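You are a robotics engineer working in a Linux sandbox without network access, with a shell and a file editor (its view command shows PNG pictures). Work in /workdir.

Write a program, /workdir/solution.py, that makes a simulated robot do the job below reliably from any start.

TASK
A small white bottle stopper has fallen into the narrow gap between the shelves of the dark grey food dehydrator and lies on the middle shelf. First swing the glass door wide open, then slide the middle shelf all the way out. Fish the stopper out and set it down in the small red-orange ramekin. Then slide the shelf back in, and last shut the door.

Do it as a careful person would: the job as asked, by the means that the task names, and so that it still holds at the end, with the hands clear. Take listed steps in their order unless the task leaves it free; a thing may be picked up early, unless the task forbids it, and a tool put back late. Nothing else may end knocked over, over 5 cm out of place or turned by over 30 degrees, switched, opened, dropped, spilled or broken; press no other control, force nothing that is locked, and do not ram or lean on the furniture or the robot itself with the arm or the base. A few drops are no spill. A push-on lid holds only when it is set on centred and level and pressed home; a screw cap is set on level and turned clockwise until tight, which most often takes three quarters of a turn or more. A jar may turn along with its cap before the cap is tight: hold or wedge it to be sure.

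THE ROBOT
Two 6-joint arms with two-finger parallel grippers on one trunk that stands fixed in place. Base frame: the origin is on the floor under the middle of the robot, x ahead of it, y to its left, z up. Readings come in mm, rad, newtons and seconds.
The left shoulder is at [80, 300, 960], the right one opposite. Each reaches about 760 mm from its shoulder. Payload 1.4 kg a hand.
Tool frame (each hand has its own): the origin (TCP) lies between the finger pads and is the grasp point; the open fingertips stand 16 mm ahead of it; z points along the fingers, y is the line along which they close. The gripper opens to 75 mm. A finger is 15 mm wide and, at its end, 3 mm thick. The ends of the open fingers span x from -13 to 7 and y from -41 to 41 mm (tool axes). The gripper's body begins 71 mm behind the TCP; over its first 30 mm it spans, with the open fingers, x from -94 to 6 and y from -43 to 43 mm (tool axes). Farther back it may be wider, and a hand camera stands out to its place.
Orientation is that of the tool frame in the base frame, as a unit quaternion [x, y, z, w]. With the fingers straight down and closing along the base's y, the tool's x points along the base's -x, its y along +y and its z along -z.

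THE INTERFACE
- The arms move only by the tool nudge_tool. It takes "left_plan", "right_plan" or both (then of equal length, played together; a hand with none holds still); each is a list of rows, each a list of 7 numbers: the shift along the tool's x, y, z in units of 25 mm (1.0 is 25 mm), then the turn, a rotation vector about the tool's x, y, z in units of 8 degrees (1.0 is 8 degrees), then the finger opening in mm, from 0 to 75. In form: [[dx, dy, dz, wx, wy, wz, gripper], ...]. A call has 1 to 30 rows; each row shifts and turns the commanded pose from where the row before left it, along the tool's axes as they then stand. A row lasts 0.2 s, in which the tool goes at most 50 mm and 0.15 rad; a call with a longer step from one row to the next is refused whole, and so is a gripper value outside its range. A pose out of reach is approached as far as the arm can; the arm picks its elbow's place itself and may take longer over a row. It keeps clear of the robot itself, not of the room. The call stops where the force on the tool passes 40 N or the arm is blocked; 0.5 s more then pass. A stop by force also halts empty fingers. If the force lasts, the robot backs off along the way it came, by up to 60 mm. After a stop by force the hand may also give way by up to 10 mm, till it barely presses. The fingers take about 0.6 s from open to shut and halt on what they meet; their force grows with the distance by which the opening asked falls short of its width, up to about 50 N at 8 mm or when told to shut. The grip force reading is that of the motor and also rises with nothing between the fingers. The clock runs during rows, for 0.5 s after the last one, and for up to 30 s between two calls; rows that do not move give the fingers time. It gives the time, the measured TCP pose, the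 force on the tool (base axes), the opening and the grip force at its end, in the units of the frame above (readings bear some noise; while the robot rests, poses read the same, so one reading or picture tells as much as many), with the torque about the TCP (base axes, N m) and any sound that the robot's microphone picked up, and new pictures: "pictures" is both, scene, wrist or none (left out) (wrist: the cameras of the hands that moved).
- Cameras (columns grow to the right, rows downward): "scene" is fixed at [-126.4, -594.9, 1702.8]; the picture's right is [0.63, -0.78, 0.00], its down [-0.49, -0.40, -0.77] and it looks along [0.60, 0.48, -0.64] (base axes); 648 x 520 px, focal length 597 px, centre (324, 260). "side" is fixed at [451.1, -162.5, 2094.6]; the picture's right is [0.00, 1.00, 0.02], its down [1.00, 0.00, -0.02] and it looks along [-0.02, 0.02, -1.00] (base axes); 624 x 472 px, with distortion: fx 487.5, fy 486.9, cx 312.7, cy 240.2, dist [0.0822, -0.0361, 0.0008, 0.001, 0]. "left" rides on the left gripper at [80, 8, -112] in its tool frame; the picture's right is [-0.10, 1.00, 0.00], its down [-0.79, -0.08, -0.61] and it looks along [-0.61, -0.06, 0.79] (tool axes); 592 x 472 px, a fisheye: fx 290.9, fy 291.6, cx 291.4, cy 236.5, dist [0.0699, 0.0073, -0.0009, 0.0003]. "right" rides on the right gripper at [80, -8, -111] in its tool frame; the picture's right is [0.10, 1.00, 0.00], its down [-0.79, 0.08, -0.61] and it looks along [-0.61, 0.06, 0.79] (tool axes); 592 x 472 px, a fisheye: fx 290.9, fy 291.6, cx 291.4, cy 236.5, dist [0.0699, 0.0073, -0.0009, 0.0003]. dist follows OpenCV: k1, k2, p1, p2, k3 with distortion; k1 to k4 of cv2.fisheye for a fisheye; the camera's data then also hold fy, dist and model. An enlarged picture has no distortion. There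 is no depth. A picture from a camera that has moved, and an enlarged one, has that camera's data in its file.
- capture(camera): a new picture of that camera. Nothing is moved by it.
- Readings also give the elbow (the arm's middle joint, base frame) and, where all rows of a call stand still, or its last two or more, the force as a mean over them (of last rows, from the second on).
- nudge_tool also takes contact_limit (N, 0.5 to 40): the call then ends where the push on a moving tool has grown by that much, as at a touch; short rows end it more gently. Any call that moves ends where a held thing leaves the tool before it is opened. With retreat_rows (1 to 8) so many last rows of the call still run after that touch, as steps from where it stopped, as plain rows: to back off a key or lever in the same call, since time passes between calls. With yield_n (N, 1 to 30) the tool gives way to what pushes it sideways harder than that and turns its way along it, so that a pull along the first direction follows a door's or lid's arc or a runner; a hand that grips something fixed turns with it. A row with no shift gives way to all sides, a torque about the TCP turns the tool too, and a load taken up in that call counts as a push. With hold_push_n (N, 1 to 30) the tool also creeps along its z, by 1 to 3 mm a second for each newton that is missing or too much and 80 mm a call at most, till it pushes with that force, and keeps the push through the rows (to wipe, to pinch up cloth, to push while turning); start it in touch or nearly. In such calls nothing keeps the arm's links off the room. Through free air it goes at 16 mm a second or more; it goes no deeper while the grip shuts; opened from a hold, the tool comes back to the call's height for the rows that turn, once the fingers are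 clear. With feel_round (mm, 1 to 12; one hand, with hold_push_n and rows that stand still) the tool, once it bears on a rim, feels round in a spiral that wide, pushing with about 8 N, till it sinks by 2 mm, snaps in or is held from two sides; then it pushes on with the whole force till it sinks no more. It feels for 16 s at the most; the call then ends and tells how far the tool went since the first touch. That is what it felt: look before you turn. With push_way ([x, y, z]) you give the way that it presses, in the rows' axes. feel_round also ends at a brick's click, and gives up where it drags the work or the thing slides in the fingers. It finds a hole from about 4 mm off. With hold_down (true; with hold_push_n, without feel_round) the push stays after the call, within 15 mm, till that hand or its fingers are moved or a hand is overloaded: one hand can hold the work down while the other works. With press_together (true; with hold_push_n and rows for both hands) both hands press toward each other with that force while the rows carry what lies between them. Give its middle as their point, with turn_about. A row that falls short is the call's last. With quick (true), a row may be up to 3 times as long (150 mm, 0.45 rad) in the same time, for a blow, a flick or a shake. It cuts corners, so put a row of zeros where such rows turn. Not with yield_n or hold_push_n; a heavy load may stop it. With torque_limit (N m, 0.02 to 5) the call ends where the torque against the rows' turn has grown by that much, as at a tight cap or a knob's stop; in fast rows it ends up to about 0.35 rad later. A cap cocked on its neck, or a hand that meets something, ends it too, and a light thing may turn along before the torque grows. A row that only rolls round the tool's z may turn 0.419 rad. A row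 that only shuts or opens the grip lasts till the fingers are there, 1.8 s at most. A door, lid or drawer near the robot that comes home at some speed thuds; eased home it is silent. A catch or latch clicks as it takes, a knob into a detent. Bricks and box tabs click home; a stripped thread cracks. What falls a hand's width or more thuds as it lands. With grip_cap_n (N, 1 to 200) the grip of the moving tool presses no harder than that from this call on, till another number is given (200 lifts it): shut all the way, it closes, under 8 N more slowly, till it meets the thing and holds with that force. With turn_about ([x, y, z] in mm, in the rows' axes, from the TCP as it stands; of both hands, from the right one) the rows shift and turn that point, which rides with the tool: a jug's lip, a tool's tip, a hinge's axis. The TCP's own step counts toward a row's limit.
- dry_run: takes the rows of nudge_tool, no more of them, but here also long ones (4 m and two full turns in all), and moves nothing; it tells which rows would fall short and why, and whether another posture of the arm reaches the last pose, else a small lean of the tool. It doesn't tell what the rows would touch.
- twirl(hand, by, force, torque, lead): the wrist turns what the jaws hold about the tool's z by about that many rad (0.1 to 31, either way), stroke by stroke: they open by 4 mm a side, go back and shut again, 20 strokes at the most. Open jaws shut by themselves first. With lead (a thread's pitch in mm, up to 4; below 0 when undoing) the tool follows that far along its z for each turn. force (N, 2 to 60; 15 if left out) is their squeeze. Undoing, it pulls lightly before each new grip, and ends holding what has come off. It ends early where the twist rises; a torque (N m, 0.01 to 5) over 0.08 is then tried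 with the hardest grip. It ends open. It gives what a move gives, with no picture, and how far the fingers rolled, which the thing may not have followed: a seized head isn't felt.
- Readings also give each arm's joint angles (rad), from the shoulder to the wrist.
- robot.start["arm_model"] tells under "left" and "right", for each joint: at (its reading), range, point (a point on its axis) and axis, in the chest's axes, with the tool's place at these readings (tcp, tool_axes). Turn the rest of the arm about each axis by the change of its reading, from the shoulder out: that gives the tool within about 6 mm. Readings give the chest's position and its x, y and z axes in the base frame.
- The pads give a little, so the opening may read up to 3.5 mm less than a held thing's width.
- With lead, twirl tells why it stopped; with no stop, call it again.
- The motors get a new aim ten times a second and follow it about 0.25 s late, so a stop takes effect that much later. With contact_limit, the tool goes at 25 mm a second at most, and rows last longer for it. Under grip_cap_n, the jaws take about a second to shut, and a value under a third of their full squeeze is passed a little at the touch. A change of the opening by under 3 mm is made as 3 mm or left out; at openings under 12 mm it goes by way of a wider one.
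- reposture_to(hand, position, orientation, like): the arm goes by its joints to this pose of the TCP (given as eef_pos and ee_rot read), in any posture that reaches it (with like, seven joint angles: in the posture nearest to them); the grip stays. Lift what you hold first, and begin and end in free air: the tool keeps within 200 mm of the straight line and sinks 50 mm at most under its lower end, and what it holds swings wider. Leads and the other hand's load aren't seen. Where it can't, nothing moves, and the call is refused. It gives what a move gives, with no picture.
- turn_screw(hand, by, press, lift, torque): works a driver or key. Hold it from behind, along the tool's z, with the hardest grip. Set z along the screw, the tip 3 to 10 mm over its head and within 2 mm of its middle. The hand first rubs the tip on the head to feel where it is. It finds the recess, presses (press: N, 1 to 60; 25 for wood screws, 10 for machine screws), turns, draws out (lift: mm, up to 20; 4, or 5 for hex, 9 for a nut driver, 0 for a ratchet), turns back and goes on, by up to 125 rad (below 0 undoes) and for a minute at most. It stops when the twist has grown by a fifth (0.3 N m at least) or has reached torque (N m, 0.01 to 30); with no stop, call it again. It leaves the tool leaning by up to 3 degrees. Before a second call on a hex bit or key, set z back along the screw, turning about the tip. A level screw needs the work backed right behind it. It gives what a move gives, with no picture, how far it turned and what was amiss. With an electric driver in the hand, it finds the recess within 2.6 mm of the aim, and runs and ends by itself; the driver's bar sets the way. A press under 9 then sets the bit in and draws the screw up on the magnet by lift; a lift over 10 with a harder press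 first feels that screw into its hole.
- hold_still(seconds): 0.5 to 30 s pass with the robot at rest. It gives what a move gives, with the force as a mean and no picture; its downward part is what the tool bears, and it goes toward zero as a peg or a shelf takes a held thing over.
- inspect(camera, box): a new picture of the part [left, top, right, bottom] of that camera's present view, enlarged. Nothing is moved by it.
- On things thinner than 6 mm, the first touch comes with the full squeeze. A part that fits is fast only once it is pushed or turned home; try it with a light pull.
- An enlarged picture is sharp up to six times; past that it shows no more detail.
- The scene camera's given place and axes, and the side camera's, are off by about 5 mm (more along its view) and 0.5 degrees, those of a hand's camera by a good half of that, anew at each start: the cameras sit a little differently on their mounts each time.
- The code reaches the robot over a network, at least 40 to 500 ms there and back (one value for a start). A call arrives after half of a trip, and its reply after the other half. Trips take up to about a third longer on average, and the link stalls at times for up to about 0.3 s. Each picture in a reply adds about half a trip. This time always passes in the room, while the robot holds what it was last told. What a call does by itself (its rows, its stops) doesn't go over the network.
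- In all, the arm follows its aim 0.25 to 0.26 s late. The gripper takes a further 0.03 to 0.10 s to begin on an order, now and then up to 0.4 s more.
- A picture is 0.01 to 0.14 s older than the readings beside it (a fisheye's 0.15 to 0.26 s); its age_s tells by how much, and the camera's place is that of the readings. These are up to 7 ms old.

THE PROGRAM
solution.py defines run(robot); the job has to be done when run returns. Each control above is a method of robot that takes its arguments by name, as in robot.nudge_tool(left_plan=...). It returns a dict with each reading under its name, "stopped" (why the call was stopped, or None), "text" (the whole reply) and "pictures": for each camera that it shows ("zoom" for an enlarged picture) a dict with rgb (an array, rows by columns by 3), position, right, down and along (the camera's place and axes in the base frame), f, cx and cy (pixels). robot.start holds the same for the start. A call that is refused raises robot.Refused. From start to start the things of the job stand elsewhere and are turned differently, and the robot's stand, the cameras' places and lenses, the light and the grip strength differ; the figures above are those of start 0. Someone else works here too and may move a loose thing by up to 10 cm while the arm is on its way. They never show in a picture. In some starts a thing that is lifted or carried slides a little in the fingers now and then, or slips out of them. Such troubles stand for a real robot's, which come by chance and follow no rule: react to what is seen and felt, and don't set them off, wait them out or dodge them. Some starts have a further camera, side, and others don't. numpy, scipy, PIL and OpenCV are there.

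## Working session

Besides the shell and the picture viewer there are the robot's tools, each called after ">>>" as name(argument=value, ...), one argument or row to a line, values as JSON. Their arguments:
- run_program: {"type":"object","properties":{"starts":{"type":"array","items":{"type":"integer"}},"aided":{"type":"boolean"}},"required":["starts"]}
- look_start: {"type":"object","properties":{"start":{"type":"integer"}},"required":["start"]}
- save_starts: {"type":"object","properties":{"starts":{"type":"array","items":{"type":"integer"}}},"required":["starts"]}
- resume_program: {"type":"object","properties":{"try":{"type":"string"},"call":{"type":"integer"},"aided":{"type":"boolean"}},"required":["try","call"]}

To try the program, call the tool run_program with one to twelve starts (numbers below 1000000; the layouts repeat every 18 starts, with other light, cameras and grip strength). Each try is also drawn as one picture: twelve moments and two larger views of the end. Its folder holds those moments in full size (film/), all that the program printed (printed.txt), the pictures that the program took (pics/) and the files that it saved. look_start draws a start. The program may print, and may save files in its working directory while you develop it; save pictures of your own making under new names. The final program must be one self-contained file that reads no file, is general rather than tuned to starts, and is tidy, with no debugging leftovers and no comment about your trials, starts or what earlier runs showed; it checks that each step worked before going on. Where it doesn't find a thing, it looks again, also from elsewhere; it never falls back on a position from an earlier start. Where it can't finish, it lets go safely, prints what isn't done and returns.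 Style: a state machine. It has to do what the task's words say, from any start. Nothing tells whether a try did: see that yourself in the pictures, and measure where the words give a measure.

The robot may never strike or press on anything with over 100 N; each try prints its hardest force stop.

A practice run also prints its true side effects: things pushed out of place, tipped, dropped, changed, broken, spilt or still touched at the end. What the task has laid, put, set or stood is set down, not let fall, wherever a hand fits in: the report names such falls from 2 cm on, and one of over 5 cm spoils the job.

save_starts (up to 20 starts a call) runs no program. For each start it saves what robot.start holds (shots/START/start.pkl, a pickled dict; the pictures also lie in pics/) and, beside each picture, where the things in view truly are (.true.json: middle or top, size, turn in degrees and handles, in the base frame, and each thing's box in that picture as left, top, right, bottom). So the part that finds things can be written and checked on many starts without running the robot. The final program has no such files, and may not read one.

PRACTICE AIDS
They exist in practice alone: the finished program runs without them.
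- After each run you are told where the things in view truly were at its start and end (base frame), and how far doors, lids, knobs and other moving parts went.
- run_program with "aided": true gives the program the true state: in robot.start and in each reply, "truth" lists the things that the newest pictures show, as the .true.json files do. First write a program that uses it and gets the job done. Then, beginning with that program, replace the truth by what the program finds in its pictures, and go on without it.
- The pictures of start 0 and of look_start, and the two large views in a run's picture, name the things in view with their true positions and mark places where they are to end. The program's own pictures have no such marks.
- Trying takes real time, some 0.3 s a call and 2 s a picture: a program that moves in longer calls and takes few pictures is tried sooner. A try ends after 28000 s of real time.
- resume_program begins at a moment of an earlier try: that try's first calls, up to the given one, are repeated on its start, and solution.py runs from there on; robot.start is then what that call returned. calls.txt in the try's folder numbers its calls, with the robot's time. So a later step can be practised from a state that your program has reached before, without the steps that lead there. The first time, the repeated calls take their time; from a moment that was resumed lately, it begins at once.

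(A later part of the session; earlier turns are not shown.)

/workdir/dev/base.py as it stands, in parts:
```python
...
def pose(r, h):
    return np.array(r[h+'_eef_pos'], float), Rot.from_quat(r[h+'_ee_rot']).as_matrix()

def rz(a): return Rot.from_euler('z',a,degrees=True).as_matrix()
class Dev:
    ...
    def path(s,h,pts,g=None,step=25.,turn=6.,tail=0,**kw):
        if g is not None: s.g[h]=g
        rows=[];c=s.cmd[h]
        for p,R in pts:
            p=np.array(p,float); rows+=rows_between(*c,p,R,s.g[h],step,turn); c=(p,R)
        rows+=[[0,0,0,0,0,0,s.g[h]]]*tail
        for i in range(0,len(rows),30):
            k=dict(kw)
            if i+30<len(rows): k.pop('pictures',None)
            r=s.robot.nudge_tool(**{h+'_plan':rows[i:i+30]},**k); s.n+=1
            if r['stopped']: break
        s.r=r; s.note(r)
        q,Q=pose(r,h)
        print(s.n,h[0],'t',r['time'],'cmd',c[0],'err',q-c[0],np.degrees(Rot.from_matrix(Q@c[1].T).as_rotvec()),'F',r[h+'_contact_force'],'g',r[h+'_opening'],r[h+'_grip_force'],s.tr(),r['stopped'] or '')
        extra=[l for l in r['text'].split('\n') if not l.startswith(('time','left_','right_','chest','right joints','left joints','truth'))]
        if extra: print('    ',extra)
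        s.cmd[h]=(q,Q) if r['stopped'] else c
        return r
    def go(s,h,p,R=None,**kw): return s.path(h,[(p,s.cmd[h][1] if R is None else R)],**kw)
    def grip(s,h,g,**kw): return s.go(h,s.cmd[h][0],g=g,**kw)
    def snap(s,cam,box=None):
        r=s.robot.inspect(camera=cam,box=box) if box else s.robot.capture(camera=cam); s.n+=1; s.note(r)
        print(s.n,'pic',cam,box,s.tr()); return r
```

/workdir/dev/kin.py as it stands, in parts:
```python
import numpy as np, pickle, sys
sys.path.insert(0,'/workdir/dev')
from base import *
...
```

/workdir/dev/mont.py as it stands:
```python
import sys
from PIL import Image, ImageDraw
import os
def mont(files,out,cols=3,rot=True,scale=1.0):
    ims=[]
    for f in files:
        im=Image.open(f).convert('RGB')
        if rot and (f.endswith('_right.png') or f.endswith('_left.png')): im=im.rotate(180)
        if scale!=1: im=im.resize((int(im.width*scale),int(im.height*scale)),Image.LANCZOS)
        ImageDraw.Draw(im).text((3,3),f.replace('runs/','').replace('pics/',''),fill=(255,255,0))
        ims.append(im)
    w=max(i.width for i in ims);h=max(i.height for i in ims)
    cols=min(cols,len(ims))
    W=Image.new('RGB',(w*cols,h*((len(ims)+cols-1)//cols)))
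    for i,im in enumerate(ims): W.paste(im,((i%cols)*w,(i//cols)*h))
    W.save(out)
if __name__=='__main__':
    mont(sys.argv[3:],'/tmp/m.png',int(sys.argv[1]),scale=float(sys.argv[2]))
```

View /tmp/m.png

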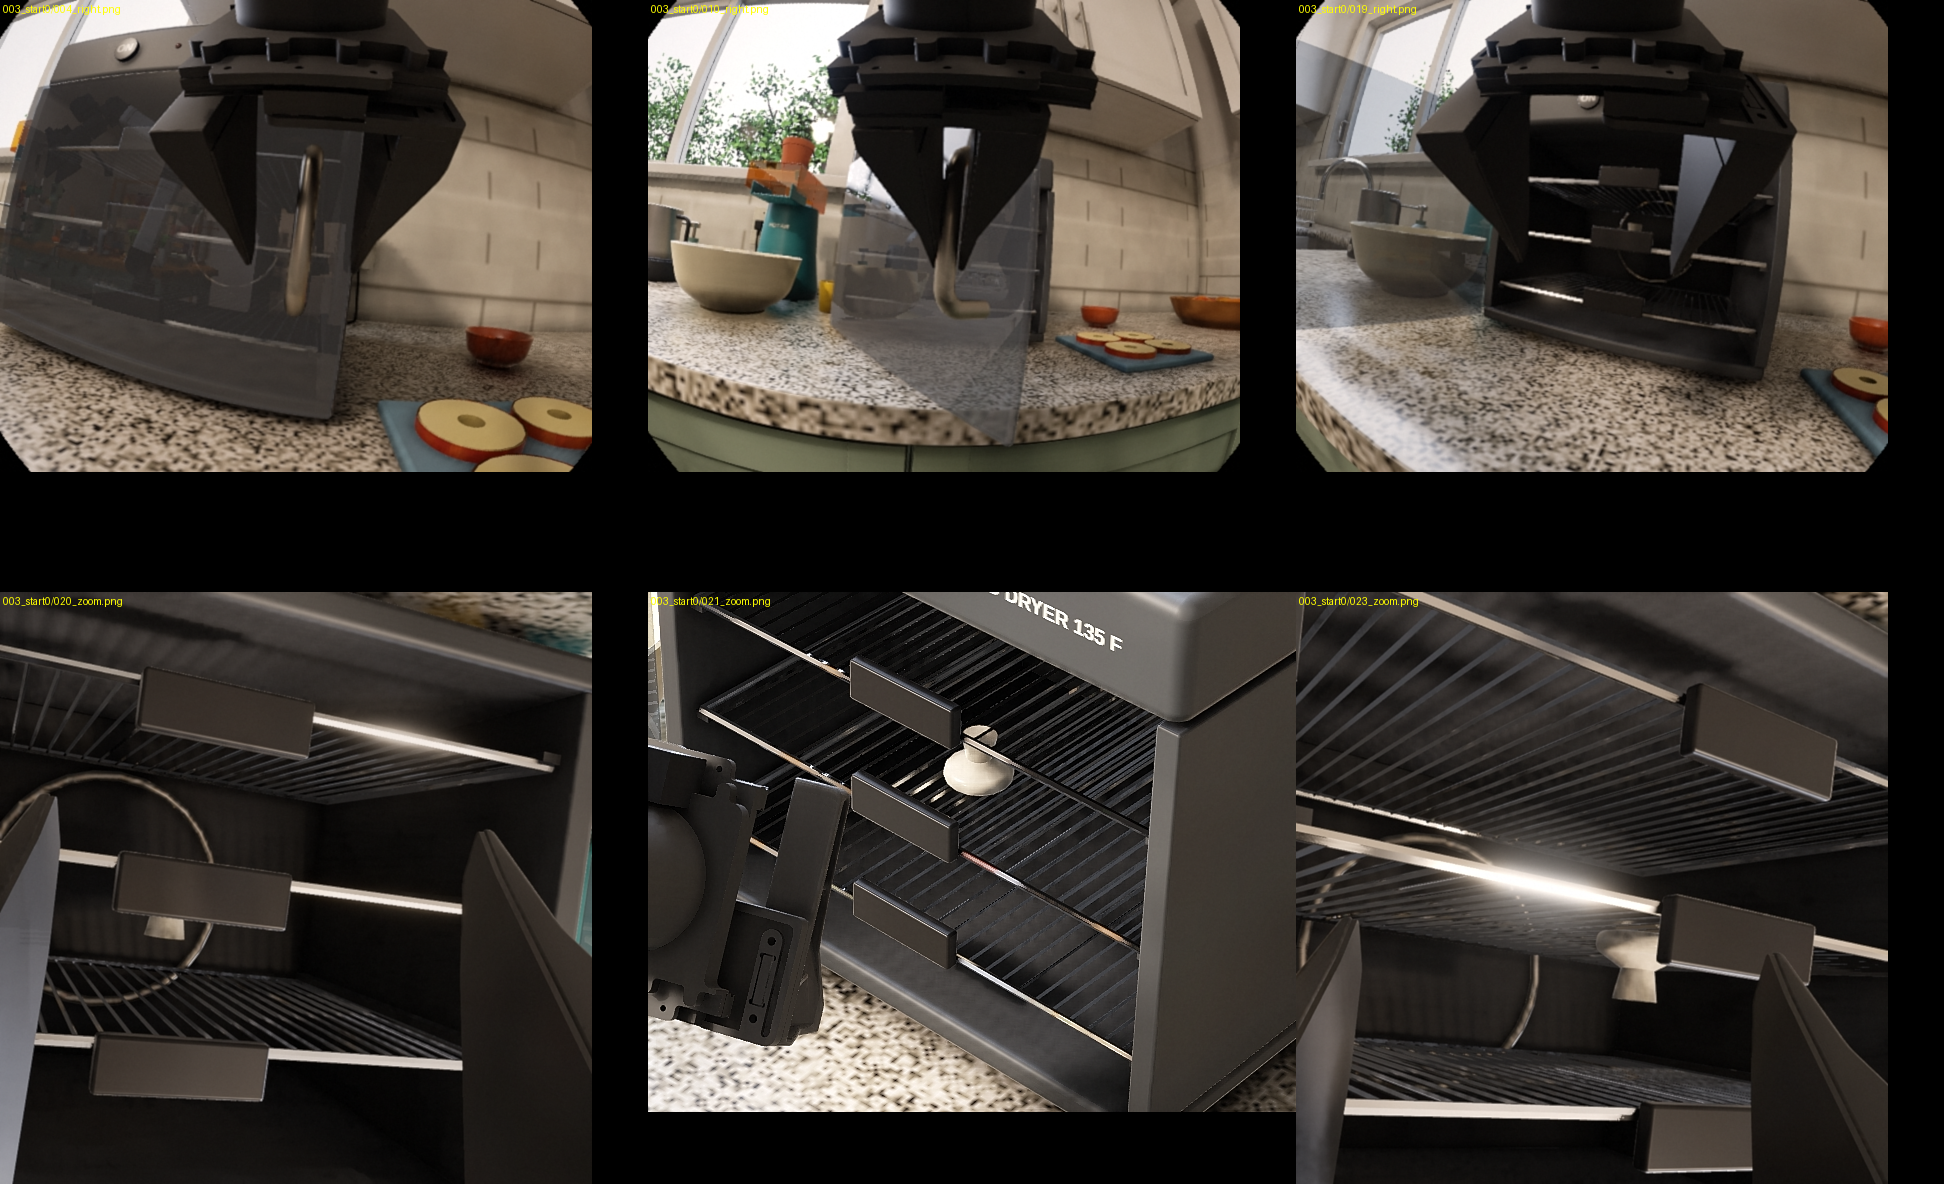

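```bash
cd /workdir; sed -i "s/if not l.startswith(('time',/if not l.startswith(('stops so far','time',/" dev/base.py; cat > dev/e3.py <<'E'
def run(robot):
    d=Dev(robot)
    pv=np.array(d.T['dehydrator door']['pivot']); pv[2]=1034
    A=tool_axes
    x0=d.cmd['left'][0][0]
    d.path('left',[([x0,300,1030],A(0,80)),([200,560,1150],A(60,50))])
    H=lambda th,out=31,r=268,z=0: pv+rz(-th)@[-out,-r,z]
    d.path('right',[([x0,-300,1030],A(0,80)),(H(0)-[70,0,0],A(0,30))],pictures='wrist')
    d.go('right',H(0),g=50,step=10)
    d.grip('right',0)
    d.path('right',[(H(t),A(0,30)) for t in np.linspace(0,45,26)[1:]])
    d.grip('right',36,pictures='wrist')
    d.go('right',H(45)-[55,0,0],step=10)
    d.path('right',[(H(45,40,355),A(10,30)),(H(45,-55,355),A(30,30))],g=0,pictures='both')
    d.go('right',H(45,-55,240),A(40,30),pictures='both')
    for a,b in ((45,85),(85,105),(105,110),(110,113)):
        d.path('right',[(H(t,-23,240),A(45+(t-45)*.3,30)) for t in np.linspace(a,b,11)[1:]],pictures='scene' if b in(113,) else 'none')
    d.go('right',H(90,-23,240))
    tab=np.array(d.T['middle drying tray']['handles'][0])
    d.path('right',[(tab+[-140,-20,20],A(30,15)),(tab-rz(20)@[80,0,0],A(20,0,90))],g=52,pictures='both')
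    d.go('right',tab,step=10,pictures='wrist')
    d.grip('right',0,pictures='wrist')
    for x in (60,120,170,185,195):
        d.go('right',tab-[x,0,0],step=8)
    d.go('right',tab-[183,0,0],step=8)
    d.grip('right',52,pictures='wrist')
    d.go('right',tab-[180,0,0]-rz(20)@[40,0,0],step=8,pictures='both')
    s=np.array(d.T['bottle stopper']['centre'])
    d.path('right',[(tab+[-220,-15,90],A(25,0,90)),(s+[-50,-35,70],A(35,35))],g=45,pictures='both')
    d.snap('right',[200,110,400,270])
    d.snap('scene',[220,200,340,300])
    d.snap('side',[330,200,430,290])
    R=A(35,35)
    d.go('right',s+[0,0,7]-R[:,2]*40,step=10,pictures='wrist')
    d.go('right',s+[0,0,7]-R[:,2]*8,step=10,pictures='wrist')
    d.grip('right',0,grip_cap_n=20,pictures='wrist')
    d.go('right',d.cmd['right'][0]+[0,0,50],step=10,pictures='wrist')
    d.snap('right',[220,170,380,300])
    k=np.array(d.T['ramekin']['centre'])
    d.path('right',[(pv+[-110,-370,40],A(10,35)),(k+[-100,10,100],A(-7,25))],pictures='both')
    d.go('right',k+[-12,2,70],A(-7,22),pictures='both')
    d.snap('scene',[440,230,580,340])
    d.snap('side',[140,290,280,420])
E
cat dev/base.py dev/e3.py > solution.py
```

```text
(no output)
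```

>>> run_program(
  starts=[0],
  aided=true,
)

```text
start 0: the program ran to its end; ended at 94 s after 38 calls; force stops 1, the hardest at 40 N; side effects: bottle stopper is still touched; picture: runs/004_start0/film.png
truly, at the start (base frame, mm): dehydrator door middle [586.0, -24.0, 1034.0], turned to 0.0 degrees (shut 0.0, open 110.0); middle drying tray middle [711.0, -20.0, 1024.0], slid to 0.0 (shut 0.0, open 180.0); bottle stopper middle [647.0, -20.0, 1038.0], turned 90.0 degrees; ramekin middle [761.0, -391.0, 935.0], turned 144.0 degrees; apple ring middle [506.0, -326.0, 928.0], turned -90.0 degrees; apple ring middle [506.0, -254.0, 928.0], turned -90.0 degrees; blue fruit board middle [542.0, -290.0, 919.0], turned -90.0 degrees; apple ring middle [578.0, -326.0, 928.0], turned -90.0 degrees; apple ring middle [578.0, -254.0, 928.0], turned -90.0 degrees; linen chest top drawer middle [607.0, 296.0, 768.0], slid to 0.0 (shut 0.0, open 400.0); bowl cabinet drawer middle [608.0, -221.0, 769.0], slid to 0.0 (shut 0.0, open 400.0); popcorn bowl middle [642.0, 310.0, 960.0], turned -90.0 degrees; smoothie glass middle [480.0, 630.0, 979.0], turned 90.0 degrees; linen chest second drawer middle [607.0, 296.0, 603.0], slid to -0.0 (shut 0.0, open 400.0); strawberry middle [-19.0, -594.0, 934.0], turned 46.0 degrees
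truly, at the end (base frame, mm): dehydrator door middle [445.0, 185.0, 1034.0], turned to 100.9 degrees (shut 0.0, open 110.0); middle drying tray middle [527.0, 2.0, 1024.0], slid to 179.1 (shut 0.0, open 180.0); bottle stopper middle [768.0, -385.0, 979.0], turned 34.0 degrees; ramekin middle [761.0, -391.0, 935.0], turned 144.0 degrees; apple ring middle [578.0, -326.0, 928.0], turned -90.0 degrees; apple ring middle [578.0, -254.0, 928.0], turned -90.0 degrees; blue fruit board middle [542.0, -290.0, 919.0], turned -90.0 degrees; apple ring middle [506.0, -326.0, 928.0], turned -90.0 degrees; apple ring middle [506.0, -254.0, 928.0], turned -90.0 degrees; food dehydrator cord middle [955.0, -166.0, 942.0]; bowl cabinet drawer middle [608.0, -221.0, 769.0], slid to 0.0 (shut 0.0, open 400.0); food dehydrator plug middle [1021.0, -230.0, 1080.0], turned -90.0 degrees; smoothie glass middle [480.0, 630.0, 979.0], turned 90.0 degrees; apple middle [722.0, -726.0, 955.0], turned 75.0 degrees; bottom drying tray middle [706.0, -9.0, 964.0], slid to 0.1 (shut 0.0, open 180.0); orange middle [651.0, -750.0, 955.0]
truly, parts that move: dehydrator door turns from 0 (shut) to 110 (open) degrees: 0 at the start, 0 to 100.9 on the way, 100.9 at the end; middle drying tray slides from 0 (shut) to 180 (open) mm: 0 at the start, 0 to 180 on the way, 179.1 at the end; linen chest top drawer slides from 0 (shut) to 400 (open) mm: 0 at the start, 0 to 0 on the way, 0 at the end; bowl cabinet drawer slides from 0 (shut) to 400 (open) mm: 0 at the start, 0 to 0 on the way, 0 at the end; linen chest second drawer slides from 0 (shut) to 400 (open) mm: -0 at the start, -0 to -0 on the way, -0 at the end; dehydrator power key slides from 0 (shut) to 3 (open) mm: -0 at the start, -0 to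 -0 on the way, -0 at the end; top drying tray slides from 0 (shut) to 180 (open) mm: 0 at the start, 0 to 0 on the way, 0 at the end; bottom drying tray slides from 0 (shut) to 180 (open) mm: 0 at the start, 0 to 0.1 on the way, 0.1 at the end
4.7 15.1] [ 3.  -1.7  3. ] F [5.1, 6.4, 0.6] g 18.4 50.2 [100.7, 173.8, [471.0, 13.0, 1038.0], 0] 
21 r t 61.6 cmd [ 411.    3. 1032.] err [ 6.2 15.6 15.5] [ 3.2 -1.8  2.4] F [14.2, 11.6, -0.7] g 18.4 49.9 [100.7, 180.0, [465.0, 14.0, 1038.0], 0] 
22 r t 62.9 cmd [ 401.    3. 1032.] err [11.4  9.4 15.5] [ 3.2 -1.9  0.6] F [16.6, 11.8, -0.7] g 18.5 49.9 [100.9, 180.0, [462.0, 6.0, 1038.0], 0] 
23 r t 64.2 cmd [ 413.    3. 1032.] err [ 2.   7.3 14.6] [ 3.1 -1.8  0.6] F [3.6, 6.2, 0.4] g 18.5 50.4 [100.9, 180.0, [462.0, 6.0, 1038.0], 0] 
24 r t 66.0 cmd [ 413.    3. 1032.] err [ 1.5  7.9 15. ] [ 3.4 -1.9  0.8] F [-0.6, -0.2, 0.5] g 52.6 0.0 [100.9, 180.0, [462.0, 6.0, 1038.0], 0] 
     ["right hand out of reach, approached as far as the arm can: row 1 (row 1: the arm can't take that pose from this posture; short by 0.0 mm and 0.052 rad)"]
25 r t 68.1 cmd [ 378.4  -10.7 1032. ] err [ 7.5  1.  -1.2] [ 3.5 -1.7  0.7] F [3.8, 2.0, -0.9] g 52.6 0.6 [100.9, 180.0, [462.0, 6.0, 1038.0], 0] 
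26 r t 73.6 cmd [ 412.  -29. 1108.] err [ 2.7 -4.9 -1.8] [ 3.7 -2.   0.4] F [-3.5, -3.2, -4.0] g 44.5 0.0 [100.9, 180.0, [462.0, 6.0, 1038.0], 0] 
27 pic right [200, 110, 400, 270] [100.9, 180.0, [462.0, 6.0, 1038.0], 0]
28 pic scene [220, 200, 340, 300] [100.9, 180.0, [462.0, 6.0, 1038.0], 0]
29 pic side [330, 200, 430, 290] [100.9, 180.0, [462.0, 6.0, 1038.0], 0]
30 r t 78.0 cmd [ 435.2  -12.8 1067.9] err [ 2.8 -2.8  5. ] [ 3.6 -2.1  0.4] F [-1.1, 0.3, 3.4] g 44.5 0.0 [100.9, 180.0, [462.0, 6.0, 1038.0], 0] 
31 r t 79.9 cmd [ 456.6    2.2 1049.6] err [ 2.7 -1.9  3.3] [ 3.3 -1.7  0.4] F [-4.3, -3.2, -1.2] g 44.5 0.1 [100.9, 179.1, [467.0, 4.0, 1038.0], 0] 
32 r t 81.8 cmd [ 456.6    2.2 1049.6] err [ 2.9 -1.6  3.7] [ 3.4 -1.9  0.4] F [-1.6, -2.5, -0.3] g 31.0 19.8 [100.9, 179.1, [470.0, 0.0, 1038.0], 0] 
33 r t 84.0 cmd [ 456.6    2.2 1099.6] err [ 2.1 -3.2  2.9] [ 3.6 -2.1  0.4] F [-4.5, -2.8, -4.1] g 31.0 20.2 [100.9, 179.1, [469.0, -1.0, 1087.0], 1] 
34 pic right [220, 170, 380, 300] [100.9, 179.1, [469.0, -1.0, 1087.0], 1]
35 r t 89.7 cmd [ 661. -381. 1035.] err [  4.    6.2 -11.4] [ 3.1 -1.5  1.1] F [-8.9, 1.8, -2.1] g 31.0 20.1 [100.9, 179.1, [676.0, -372.0, 1009.0], 8] 
36 r t 91.9 cmd [ 749. -389. 1005.] err [  8.3   4.9 -10.6] [ 3.1 -1.7  0.8] F [-16.5, 0.6, -3.6] g 31.0 20.1 [100.9, 179.1, [767.0, -385.0, 976.0], 11] 
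37 pic scene [440, 230, 580, 340] [100.9, 179.1, [768.0, -385.0, 979.0], 11]
38 pic side [140, 290, 280, 420] [100.9, 179.1, [768.0, -385.0, 979.0], 11]
```

```bash
cd /workdir; head -24 runs/004_start0/printed.txt | cut -c1-260; P=runs/004_start0/pics; ls $P | grep png | tr '\n' ' '
```

```text
1 l t 4.6 cmd [ 200.  560. 1150.] err [-1.  -4.7 -2.4] [-0.2  0.8 -0. ] F [0.4, -1.9, -2.8] g 75.1 0.1 [0.0, 0.0, [647.0, -20.0, 1038.0], 0] 
2 r t 8.8 cmd [ 486. -140. 1034.] err [-2.1 -0.9  4.9] [ 0.4 -0.3 -0.2] F [2.2, 1.1, 2.4] g 75.1 0.0 [0.0, 0.0, [647.0, -20.0, 1038.0], 0] 
3 r t 11.4 cmd [ 556. -140. 1034.] err [-1.5  2.3  3.6] [ 0.5 -0.7 -0.1] F [-6.5, -1.4, -2.1] g 50.0 0.0 [0.0, 0.0, [647.0, -20.0, 1038.0], 0] 
4 r t 12.9 cmd [ 556. -140. 1034.] err [-1.7  2.2  3.8] [ 1.6 -0.4 -1.1] F [-6.3, -3.3, 0.3] g 9.7 50.4 [-0.0, 0.0, [647.0, -20.0, 1038.0], 0] 
5 r t 18.9 cmd [ 375.6  -39.6 1034. ] err [ 2.4 -3.6  1.2] [ 3.6 -1.  -2.7] F [-3.1, -7.4, 0.0] g 9.7 49.9 [42.0, 0.0, [647.0, -20.0, 1038.0], 0] 
6 r t 20.6 cmd [ 375.6  -39.6 1034. ] err [-1.2 -3.2  1.5] [ 0.6 -0.7 -0.8] F [-2.1, -4.0, -1.4] g 35.8 0.1 [42.1, 0.0, [647.0, -20.0, 1038.0], 0] 
7 r t 22.9 cmd [ 320.6  -39.6 1034. ] err [ 2.   2.8 -1.5] [-0.   0.1  0.3] F [4.3, 5.8, 2.3] g 35.8 0.0 [42.1, 0.0, [647.0, -20.0, 1038.0], 0] 
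8 r t 25.2 cmd [ 374.9 -161.9 1034. ] err [-2.   1.1 -5.8] [-0.3  0.6  0.1] F [1.5, 1.1, 1.1] g 0.0 38.9 [42.1, 0.0, [647.0, -20.0, 1038.0], 0] 
9 r t 27.7 cmd [ 456.2  -80.6 1034. ] err [-26.6 -25.6  -4.5] [-1.8  2.5 -0.1] F [-0.2, -0.8, 0.1] g 0.0 0.1 [37.0, 0.1, [644.0, -7.0, 1038.0], 0] stopped in row 5 (right hand): the force on the tool passed its limit at 40 N (the readings are from after the st
     ['stopped in row 5 (right hand): the force on the tool passed its limit at 40 N (the readings are from after the stop); the commanded pose is now the measured one']
10 r t 31.5 cmd [ 349.9   84.2 1034. ] err [ 1.1 -2.1  2.2] [ 0.2 -1.  -0.3] F [-2.5, -3.2, -2.7] g 0.0 0.1 [73.8, 0.1, [644.0, -2.0, 1038.0], 0] 
11 r t 34.4 cmd [ 349.2  167.9 1034. ] err [ 6.4 -1.6  2.9] [ 0.7 -0.9 -1.1] F [-3.9, -5.5, -3.1] g 0.0 0.1 [92.2, 0.1, [644.0, -2.0, 1038.0], 0] 
12 r t 37.5 cmd [ 353.6  188.5 1034. ] err [ 5.7 -1.3  4.4] [ 0.6 -0.7 -0.9] F [-2.7, -5.7, -2.6] g 0.0 0.1 [97.4, 0.1, [644.0, -2.0, 1038.0], 0] 
13 r t 40.4 cmd [ 357.1  200.6 1034. ] err [ 5.6 -1.   4.4] [ 0.8 -0.8 -1.1] F [-3.2, -5.5, -2.3] g 0.0 0.0 [100.7, 0.1, [644.0, -2.0, 1038.0], 0] 
14 r t 42.3 cmd [ 347.  105. 1034.] err [ 4.   2.4 -4.9] [-0.3 -0.  -0.9] F [4.4, 6.5, 2.8] g 0.0 0.0 [100.7, 0.1, [644.0, -2.0, 1038.0], 0] 
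15 r t 47.9 cmd [ 520.8  -24.4 1032. ] err [2.2 0.1 1.4] [ 0.1 -0.6 -0.2] F [-2.0, -0.8, 1.5] g 51.8 0.1 [100.7, 0.1, [644.0, -2.0, 1038.0], 0] 
16 r t 50.9 cmd [ 596.    3. 1032.] err [-0.9 -1.   7.9] [ 0.6 -1.5 -0.6] F [-7.1, -3.3, 1.8] g 51.8 0.1 [100.7, 0.1, [644.0, -2.0, 1038.0], 0] 
17 r t 52.6 cmd [ 596.    3. 1032.] err [ 0.7 -0.2 15.1] [ 1.9 -2.1 -0.5] F [-3.1, -1.7, 0.3] g 18.5 49.6 [100.7, -0.0, [644.0, -2.0, 1038.0], 0] 
18 r t 55.4 cmd [ 536.    3. 1032.] err [ 4.   4.5 15.1] [ 2.6 -2.3  0.4] F [4.3, 4.0, -0.5] g 18.5 49.6 [100.7, 57.1, [587.0, 3.0, 1038.0], 0] 
19 r t 57.9 cmd [ 476.    3. 1032.] err [ 1.5 10.  15.1] [ 2.8 -2.   1.5] F [4.7, 5.0, 0.1] g 18.5 49.7 [100.7, 120.3, [524.0, 9.0, 1038.0], 0] 
20 r t 60.2 cmd [ 426.    3. 1032.] err [-1.4 14.7 15.1] [ 3.  -1.7  3. ] F [5.1, 6.4, 0.6] g 18.4 50.2 [100.7, 173.8, [471.0, 13.0, 1038.0], 0] 
21 r t 61.6 cmd [ 411.    3. 1032.] err [ 6.2 15.6 15.5] [ 3.2 -1.8  2.4] F [14.2, 11.6, -0.7] g 18.4 49.9 [100.7, 180.0, [465.0, 14.0, 1038.0], 0] 
22 r t 62.9 cmd [ 401.    3. 1032.] err [11.4  9.4 15.5] [ 3.2 -1.9  0.6] F [16.6, 11.8, -0.7] g 18.5 49.9 [100.9, 180.0, [462.0, 6.0, 1038.0], 0] 
23 r t 64.2 cmd [ 413.    3. 1032.] err [ 2.   7.3 14.6] [ 3.1 -1.8  0.6] F [3.6, 6.2, 0.4] g 18.5 50.4 [100.9, 180.0, [462.0, 6.0, 1038.0], 0] 
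000_left.png 000_right.png 000_scene.png 000_side.png 002_right.png 008_right.png 010_right.png 010_scene.png 011_right.png 011_scene.png 016_scene.png 018_right.png 018_scene.png 019_right.png 020_right.png 029_right.png 030_right.png 030_scene.png 031_right.png 031_scene.png 032_zoom.png 033_zoom.png 034_zoom.png 035_right.png 036_right.png 038_right.png 039_right.png 040_zoom.png 041_right.png 041_scene.png 042_right.png 042_scene.png 043_zoom.png 044_zoom.png 
```

```bash
cd /workdir; P=runs/004_start0/pics; python3 dev/mont.py 3 1 $P/010_right.png $P/010_scene.png $P/011_scene.png $P/018_right.png $P/019_right.png $P/020_right.png; cp /tmp/m.png /tmp/m1.png;  python3 dev/mont.py 3 1 $P/031_right.png $P/032_zoom.png $P/033_zoom.png $P/036_right.png $P/042_right.png $P/043_zoom.png
```

```text
(no output)
```

View /tmp/m1.png

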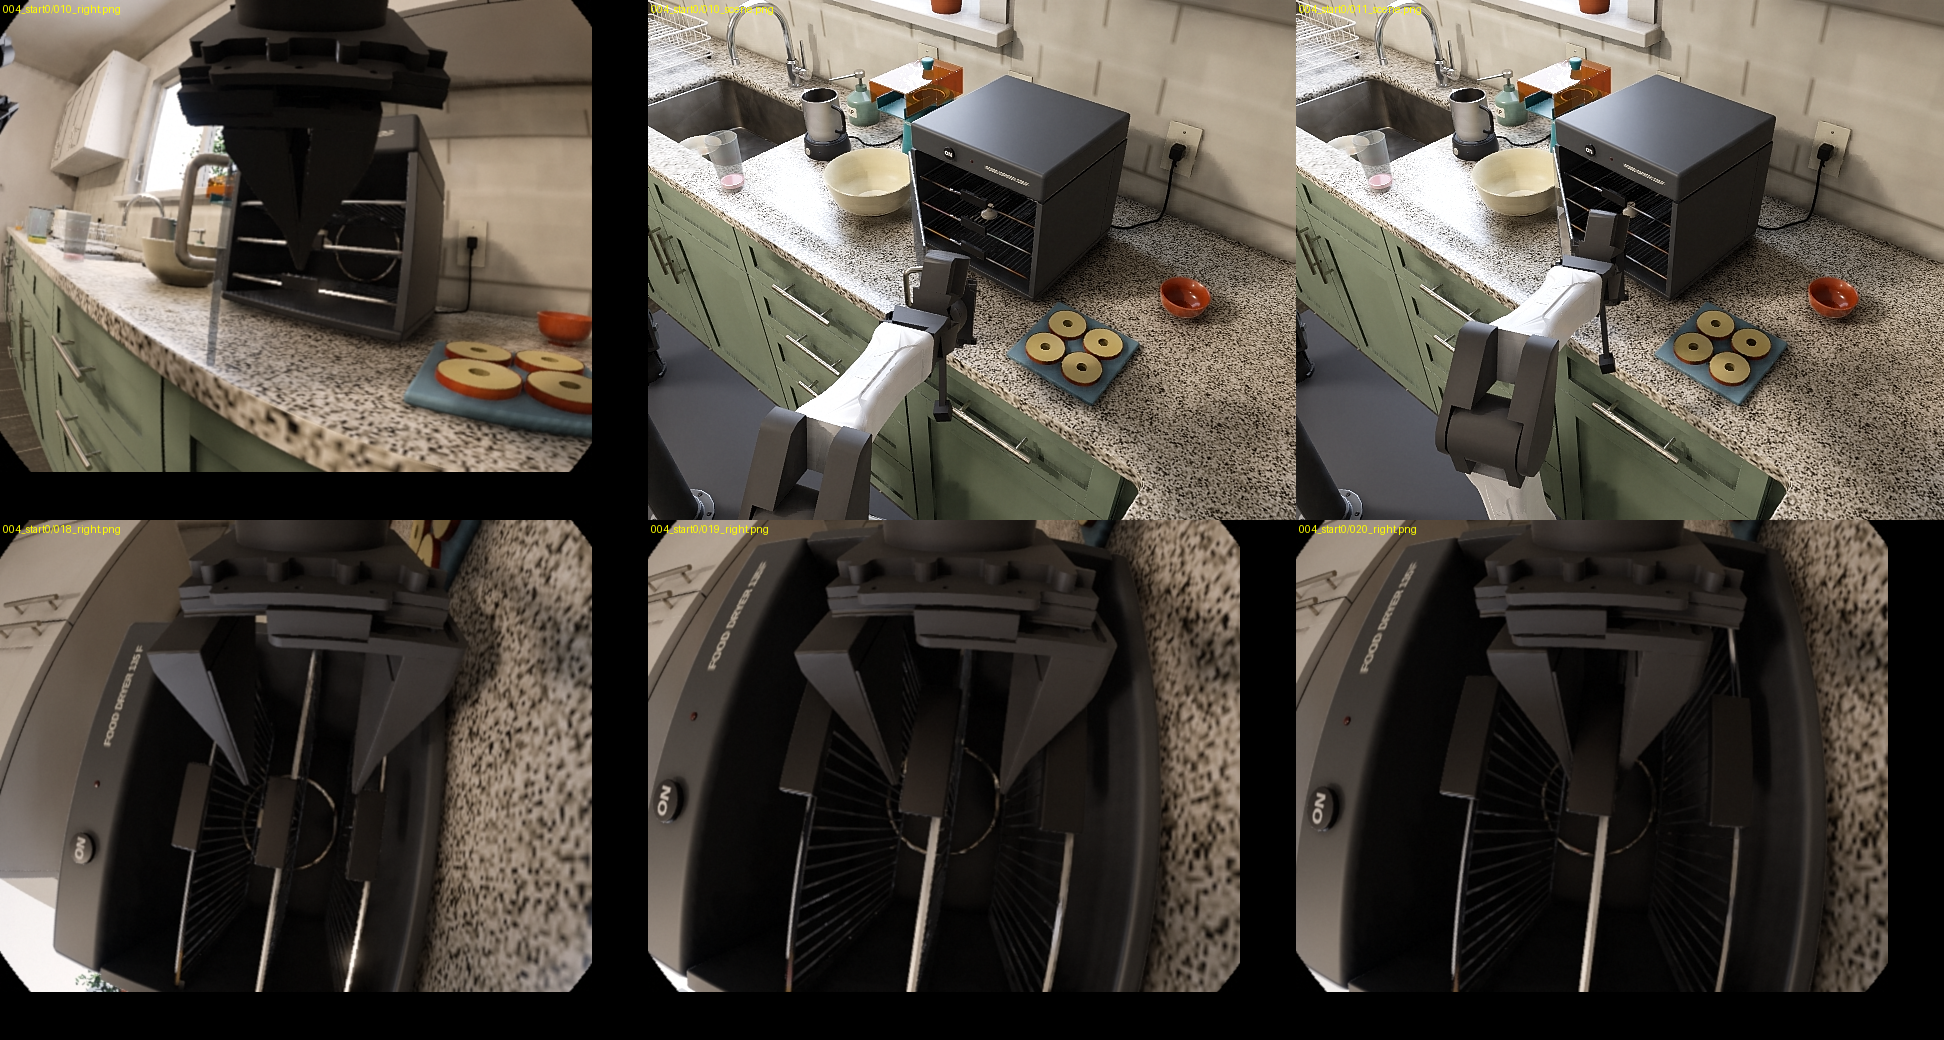

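View /tmp/m.png

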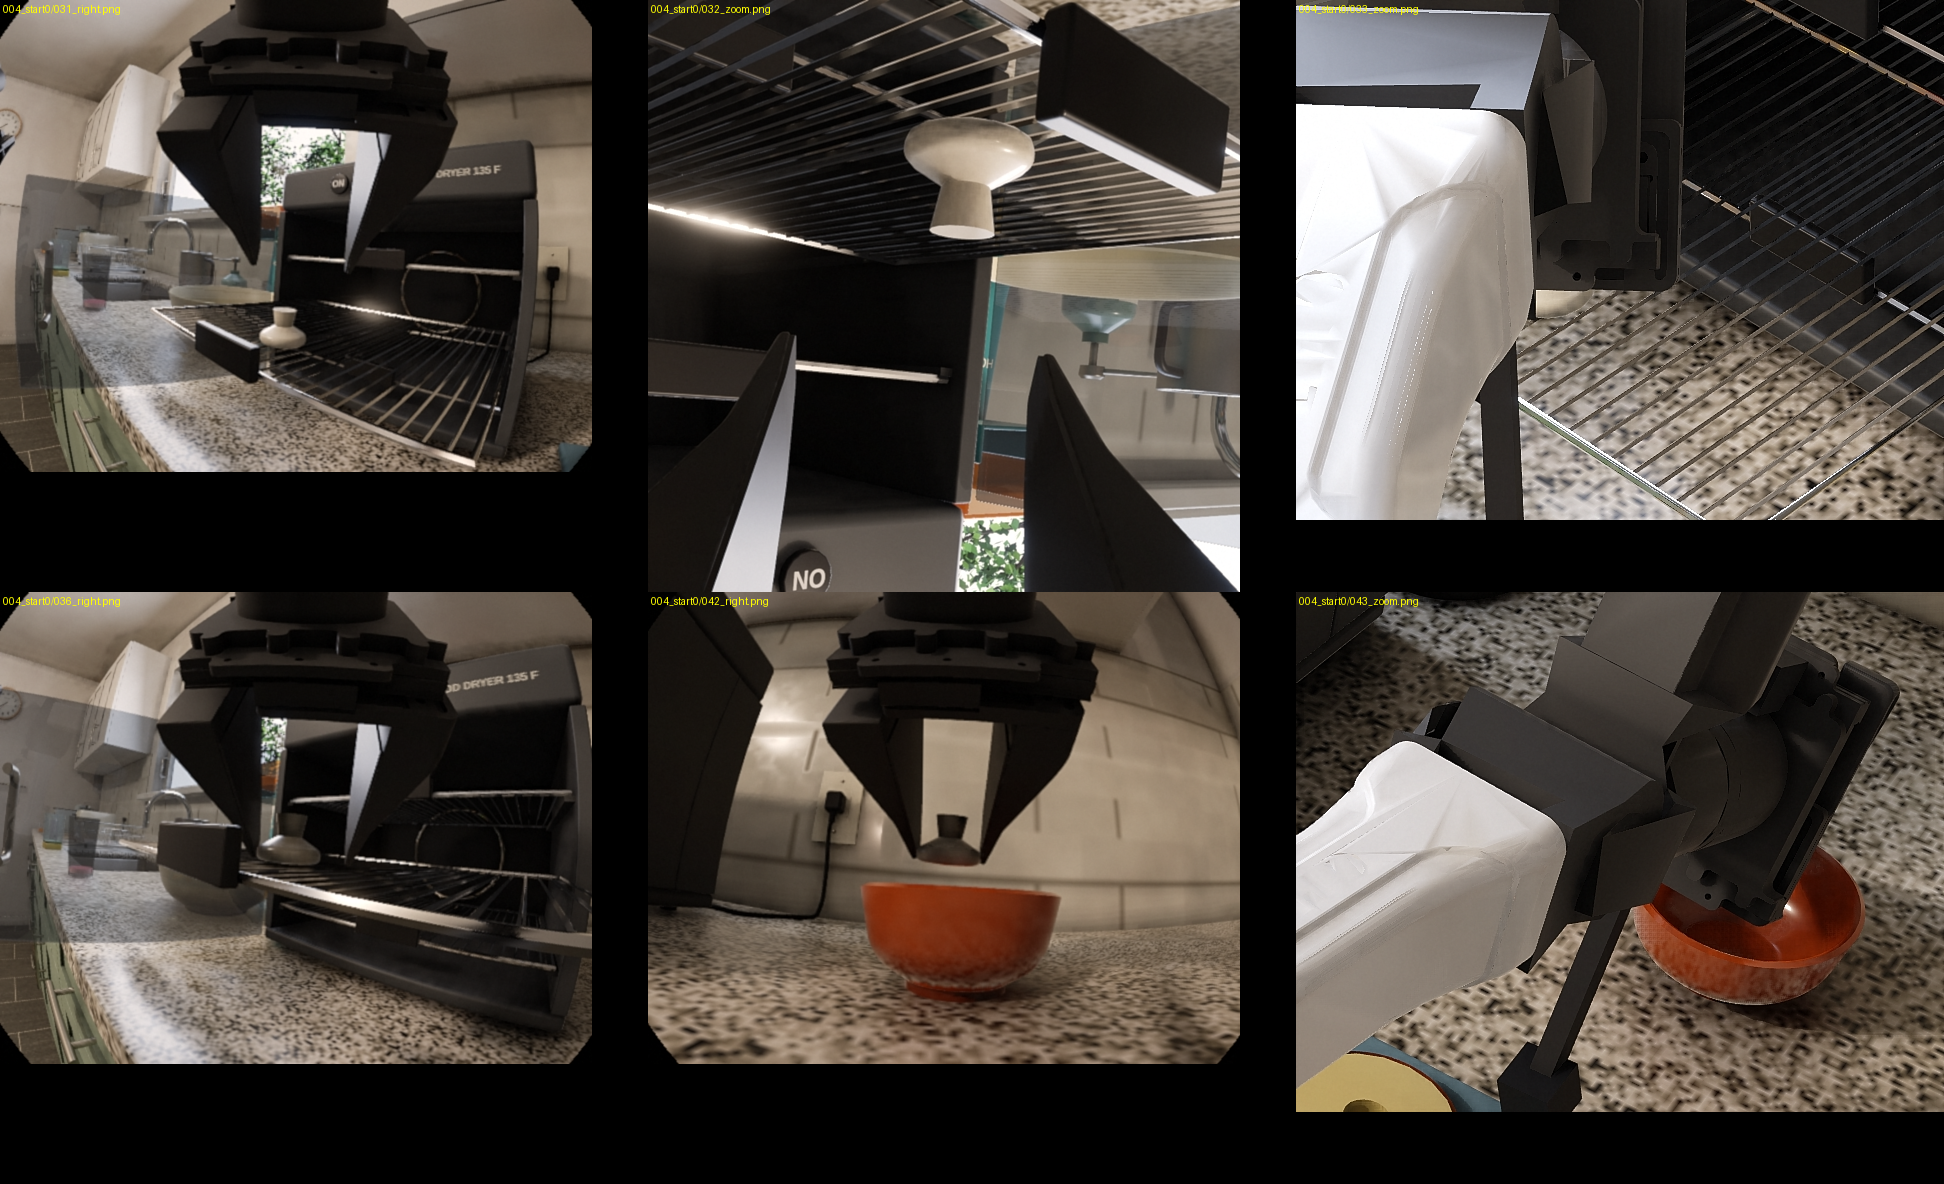

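```bash
cd /workdir; cat >> dev/base.py <<'E'

def project(pic, P):
    d=np.asarray(P,float)-pic['position']
    x,y,z=d@pic['right'],d@pic['down'],d@pic['along']
    fx=pic['f'];fy=pic.get('fy',fx)
    if pic.get('model')=='fisheye':
        r=np.maximum(np.hypot(x,y),1e-9); t=np.arctan2(r,z); k=pic['dist']
        s=t*(1+k[0]*t**2+k[1]*t**4+k[2]*t**6+k[3]*t**8)/r
        u,v=x*s,y*s
    else:
        u,v=x/z,y/z
        if pic.get('model')=='radial':
            k=pic['dist'];r2=u*u+v*v;s=1+k[0]*r2+k[1]*r2**2+k[4]*r2**3
            u,v=u*s+2*k[2]*u*v+k[3]*(r2+2*u*u),v*s+k[2]*(r2+2*v*v)+2*k[3]*u*v
    return np.stack([fx*u+pic['cx'],fy*v+pic['cy']],-1)
E
cat > dev/e4.py <<'E'
def run(robot):
    d=Dev(robot); A=tool_axes
    sc=robot.start['pictures']['scene']; sd=robot.start['pictures']['side']
    def zoom(cam,p,h):
        u,v=project(robot.start['pictures'][cam],p); d.snap(cam,[int(u-h*1.25),int(v-h),int(u+h*1.25),int(v+h)])
    x0=d.cmd['left'][0][0]
    d.path('right',[([x0,-300,1030],A(0,80)),([250,-560,1130],A(-50,30))])
    zoom('scene',[700,-20,1060],125)
    for p in ([590,130,1160],[590,-170,1160],[590,-170,940],[590,130,940],[556,-140,1034],[890,-170,1160],[890,-170,940]): zoom('scene',p,42)
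    zoom('side',[590,-140,1100],40);zoom('side',[590,110,1100],40);zoom('side',[761,-391,940],40)
    # seen from straight above: rolled for the profile, unrolled for the top
    for roll,g in ((90,75),(0,75),(0,0)):
        d.go('right',[470,-200,1230],A(15,0,roll),g=g)
        p,R=pose(d.r,'right'); print(p.tolist(),d.r['right_ee_rot'])
        zoom('side',p-R[:,2]*90-R[:,0]*10,75)
E
cat dev/base.py dev/e4.py > solution.py
```

```text
(no output)
```

>>> run_program(
  starts=[0],
  aided=true,
)

```text
start 0: the program ran to its end; ended at 24 s after 18 calls; force stops 0; side effects: none; picture: runs/005_start0/film.png
truly, at the start (base frame, mm): dehydrator door middle [586.0, -24.0, 1034.0], turned to 0.0 degrees (shut 0.0, open 110.0); middle drying tray middle [711.0, -20.0, 1024.0], slid to 0.0 (shut 0.0, open 180.0); bottle stopper middle [647.0, -20.0, 1038.0], turned 90.0 degrees; ramekin middle [761.0, -391.0, 935.0], turned 144.0 degrees; apple ring middle [506.0, -326.0, 928.0], turned -90.0 degrees; apple ring middle [506.0, -254.0, 928.0], turned -90.0 degrees; blue fruit board middle [542.0, -290.0, 919.0], turned -90.0 degrees; apple ring middle [578.0, -326.0, 928.0], turned -90.0 degrees; apple ring middle [578.0, -254.0, 928.0], turned -90.0 degrees; linen chest top drawer middle [607.0, 296.0, 768.0], slid to 0.0 (shut 0.0, open 400.0); bowl cabinet drawer middle [608.0, -221.0, 769.0], slid to 0.0 (shut 0.0, open 400.0); popcorn bowl middle [642.0, 310.0, 960.0], turned -90.0 degrees; smoothie glass middle [480.0, 630.0, 979.0], turned 90.0 degrees; linen chest second drawer middle [607.0, 296.0, 603.0], slid to -0.0 (shut 0.0, open 400.0); strawberry middle [-19.0, -594.0, 934.0], turned 46.0 degrees
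truly, at the end (base frame, mm): dehydrator door middle [586.0, -24.0, 1034.0], turned to 0.0 degrees (shut 0.0, open 110.0); middle drying tray middle [711.0, -20.0, 1024.0], slid to 0.0 (shut 0.0, open 180.0); bottle stopper middle [647.0, -20.0, 1038.0], turned 90.0 degrees; ramekin middle [761.0, -391.0, 935.0], turned 144.0 degrees; dehydrator power key middle [589.0, 30.0, 1171.0], slid to -0.0 (shut 0.0, open 3.0); apple ring middle [506.0, -254.0, 928.0], turned -90.0 degrees; apple ring middle [578.0, -254.0, 928.0], turned -90.0 degrees; apple ring middle [506.0, -326.0, 928.0], turned -90.0 degrees; blue fruit board middle [542.0, -290.0, 919.0], turned -90.0 degrees; top drying tray middle [711.0, -20.0, 1084.0], slid to 0.0 (shut 0.0, open 180.0); linen chest top drawer middle [607.0, 296.0, 768.0], slid to 0.0 (shut 0.0, open 400.0); apple ring middle [578.0, -326.0, 928.0], turned -90.0 degrees; popcorn bowl middle [642.0, 310.0, 960.0], turned -90.0 degrees; food dehydrator middle [742.0, -20.0, 1056.0], turned -90.0 degrees; smoothie glass middle [480.0, 630.0, 979.0], turned 90.0 degrees; bottom drying tray middle [711.0, -20.0, 964.0], slid to 0.0 (shut 0.0, open 180.0)
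truly, parts that move: dehydrator door turns from 0 (shut) to 110 (open) degrees: 0 at the start, 0 to 0 on the way, 0 at the end; middle drying tray slides from 0 (shut) to 180 (open) mm: 0 at the start, 0 to 0 on the way, 0 at the end; linen chest top drawer slides from 0 (shut) to 400 (open) mm: 0 at the start, 0 to 0 on the way, 0 at the end; bowl cabinet drawer slides from 0 (shut) to 400 (open) mm: 0 at the start, 0 to 0 on the way, 0 at the end; linen chest second drawer slides from 0 (shut) to 400 (open) mm: -0 at the start, -0 to -0 on the way, -0 at the end; stand mixer beater turns from 0 (shut) to 180 (open) degrees: 0 at the start, 0 to 0 on the way, 0 at the end; stand mixer head turns from 0 (shut) to 50 (open) degrees: -0 at the start, -0 to -0 on the way, -0 at the end; dehydrator power key slides from 0 (shut) to 3 (open) mm: -0 at the start, -0 to -0 on the way, -0 at the end
1 r t 4.4 cmd [ 250. -560. 1130.] err [ 1.  -0.7 -0.6] [0.2 0.4 0.3] F [0.6, 0.6, 1.2] g 75.1 0.0 [0.0, 0.0, [647.0, -20.0, 1038.0], 0] 
2 pic scene [202, 63, 515, 313] [0.0, 0.0, [647.0, -20.0, 1038.0], 0]
3 pic scene [209, 99, 314, 183] [0.0, 0.0, [647.0, -20.0, 1038.0], 0]
4 pic scene [343, 154, 448, 238] [0.0, 0.0, [647.0, -20.0, 1038.0], 0]
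5 pic scene [334, 252, 439, 336] [0.0, 0.0, [647.0, -20.0, 1038.0], 0]
6 pic scene [216, 192, 321, 276] [0.0, 0.0, [647.0, -20.0, 1038.0], 0]
7 pic scene [312, 216, 417, 300] [0.0, 0.0, [647.0, -20.0, 1038.0], 0]
8 pic scene [428, 87, 533, 171] [0.0, 0.0, [647.0, -20.0, 1038.0], 0]
9 pic scene [411, 179, 516, 263] [0.0, 0.0, [647.0, -20.0, 1038.0], 0]
10 pic side [263, 277, 363, 357] [0.0, 0.0, [647.0, -20.0, 1038.0], 0]
11 pic side [386, 277, 486, 357] [0.0, 0.0, [647.0, -20.0, 1038.0], 0]
12 pic side [153, 342, 253, 422] [0.0, 0.0, [647.0, -20.0, 1038.0], 0]
13 r t 16.1 cmd [ 470. -200. 1230.] err [-1.6  0.5  5.4] [-0.3 -0.2 -0.1] F [-1.7, -0.4, -0.8] g 75.1 0.0 [0.0, 0.0, [647.0, -20.0, 1038.0], 0] 
[468.4, -199.5, 1235.4] [0.429, 0.561, 0.56, 0.433]
14 pic side [168, 136, 356, 286] [0.0, 0.0, [647.0, -20.0, 1038.0], 0]
15 r t 20.6 cmd [ 470. -200. 1230.] err [ 0.1 -0.7 -1.2] [0.1 0.2 0.1] F [0.6, -0.1, 0.3] g 75.1 0.1 [0.0, 0.0, [647.0, -20.0, 1038.0], 0] 
[470.1, -200.7, 1228.8] [-0.092, 0.702, 0.094, 0.7]
16 pic side [173, 135, 360, 285] [0.0, 0.0, [647.0, -20.0, 1038.0], 0]
17 r t 23.0 cmd [ 470. -200. 1230.] err [ 0.1 -0.7 -1.3] [-0.   0.2  0.1] F [-1.3, -0.1, -1.5] g 0.0 38.3 [0.0, 0.0, [647.0, -20.0, 1038.0], 0] 
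[470.1, -200.7, 1228.7] [-0.093, 0.702, 0.093, 0.7]
18 pic side [173, 135, 360, 285] [0.0, 0.0, [647.0, -20.0, 1038.0], 0]
```

```bash
cd /workdir; cat > dev/pic.py <<'E'
import sys; sys.path.insert(0,'/workdir/dev')
from base import *
def load(f):
    f=f[:-4] if f.endswith('.png') else f
    p=json.load(open(f+'.json'))
    for k in ('position','right','down','along','dist'):
        if k in p: p[k]=np.array(p[k],float)
    p['rgb']=cv2.imread(f+'.png')[...,::-1].copy()
    return p
def gamma(im,g=0.6): return (255*(im/255.)**g).astype(np.uint8)
def save(im,f='/tmp/m.png'): cv2.imwrite(f,np.ascontiguousarray(im[...,::-1]))
def tile(ims,cols):
    h=max(i.shape[0] for i in ims);w=max(i.shape[1] for i in ims)
    W=np.zeros((h*((len(ims)+cols-1)//cols),w*cols,3),np.uint8)
    for k,i in enumerate(ims): W[k//cols*h:k//cols*h+i.shape[0],k%cols*w:k%cols*w+i.shape[1]]=i
    return W
E
cat > /tmp/a.py <<'E'
import sys; sys.path.insert(0,'/workdir/dev')
from pic import *
import glob
fs=sorted(glob.glob('runs/005_start0/pics/*zoom.png')); print(fs)
ims=[]
for f,(p,q),pl in zip(fs[-3:],[([468.4, -199.5, 1235.4],[0.429, 0.561, 0.56, 0.433]),([470.1, -200.7, 1228.8],[-0.092, 0.702, 0.094, 0.7]),([470.1, -200.7, 1228.8],[-0.092, 0.702, 0.094, 0.7])],(0,1,1)):
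    P=load(f);R=Rot.from_quat(q).as_matrix()
    zz,aa=np.meshgrid(np.arange(-260,40,1/3.),np.arange(-140,120,1/3.) if pl==0 else np.arange(-90,90,1/3.))
    W=np.array(p)+zz[...,None]*R[:,2]+aa[...,None]*R[:,pl]+(0 if pl==0 else -20*R[:,0])
    uv=project(P,W).astype(np.float32)
    im=gamma(cv2.remap(P['rgb'],uv[...,0],uv[...,1],cv2.INTER_CUBIC),0.5)
    for z in range(-260,40,20):
        cv2.line(im,((z+260)*3,0),((z+260)*3,2000),(0,255,255) if z else (255,0,0),1); cv2.putText(im,str(z),((z+260)*3+2,12),0,.4,(255,255,0))
    a0=aa[0,0]
    for a in range(-140,120,20):
        y=int((a-a0)*3); cv2.line(im,(0,y),(2000,y),(0,255,255) if a else (255,0,0),1); cv2.putText(im,str(a),(2,y-2),0,.4,(255,255,0))
    ims.append(im)
save(tile([ims[0],np.vstack([ims[1][60:-60],ims[2][60:-60]])],2))
save(tile([gamma(load(f)['rgb'],.7) for f in fs[1:7]],3),'/tmp/m1.png')
E
python3 /tmp/a.py
```

```text
['runs/005_start0/pics/002_zoom.png', 'runs/005_start0/pics/003_zoom.png', 'runs/005_start0/pics/005_zoom.png', 'runs/005_start0/pics/006_zoom.png', 'runs/005_start0/pics/007_zoom.png', 'runs/005_start0/pics/008_zoom.png', 'runs/005_start0/pics/009_zoom.png', 'runs/005_start0/pics/010_zoom.png', 'runs/005_start0/pics/011_zoom.png', 'runs/005_start0/pics/012_zoom.png', 'runs/005_start0/pics/014_zoom.png', 'runs/005_start0/pics/017_zoom.png', 'runs/005_start0/pics/019_zoom.png', 'runs/005_start0/pics/022_zoom.png']
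```

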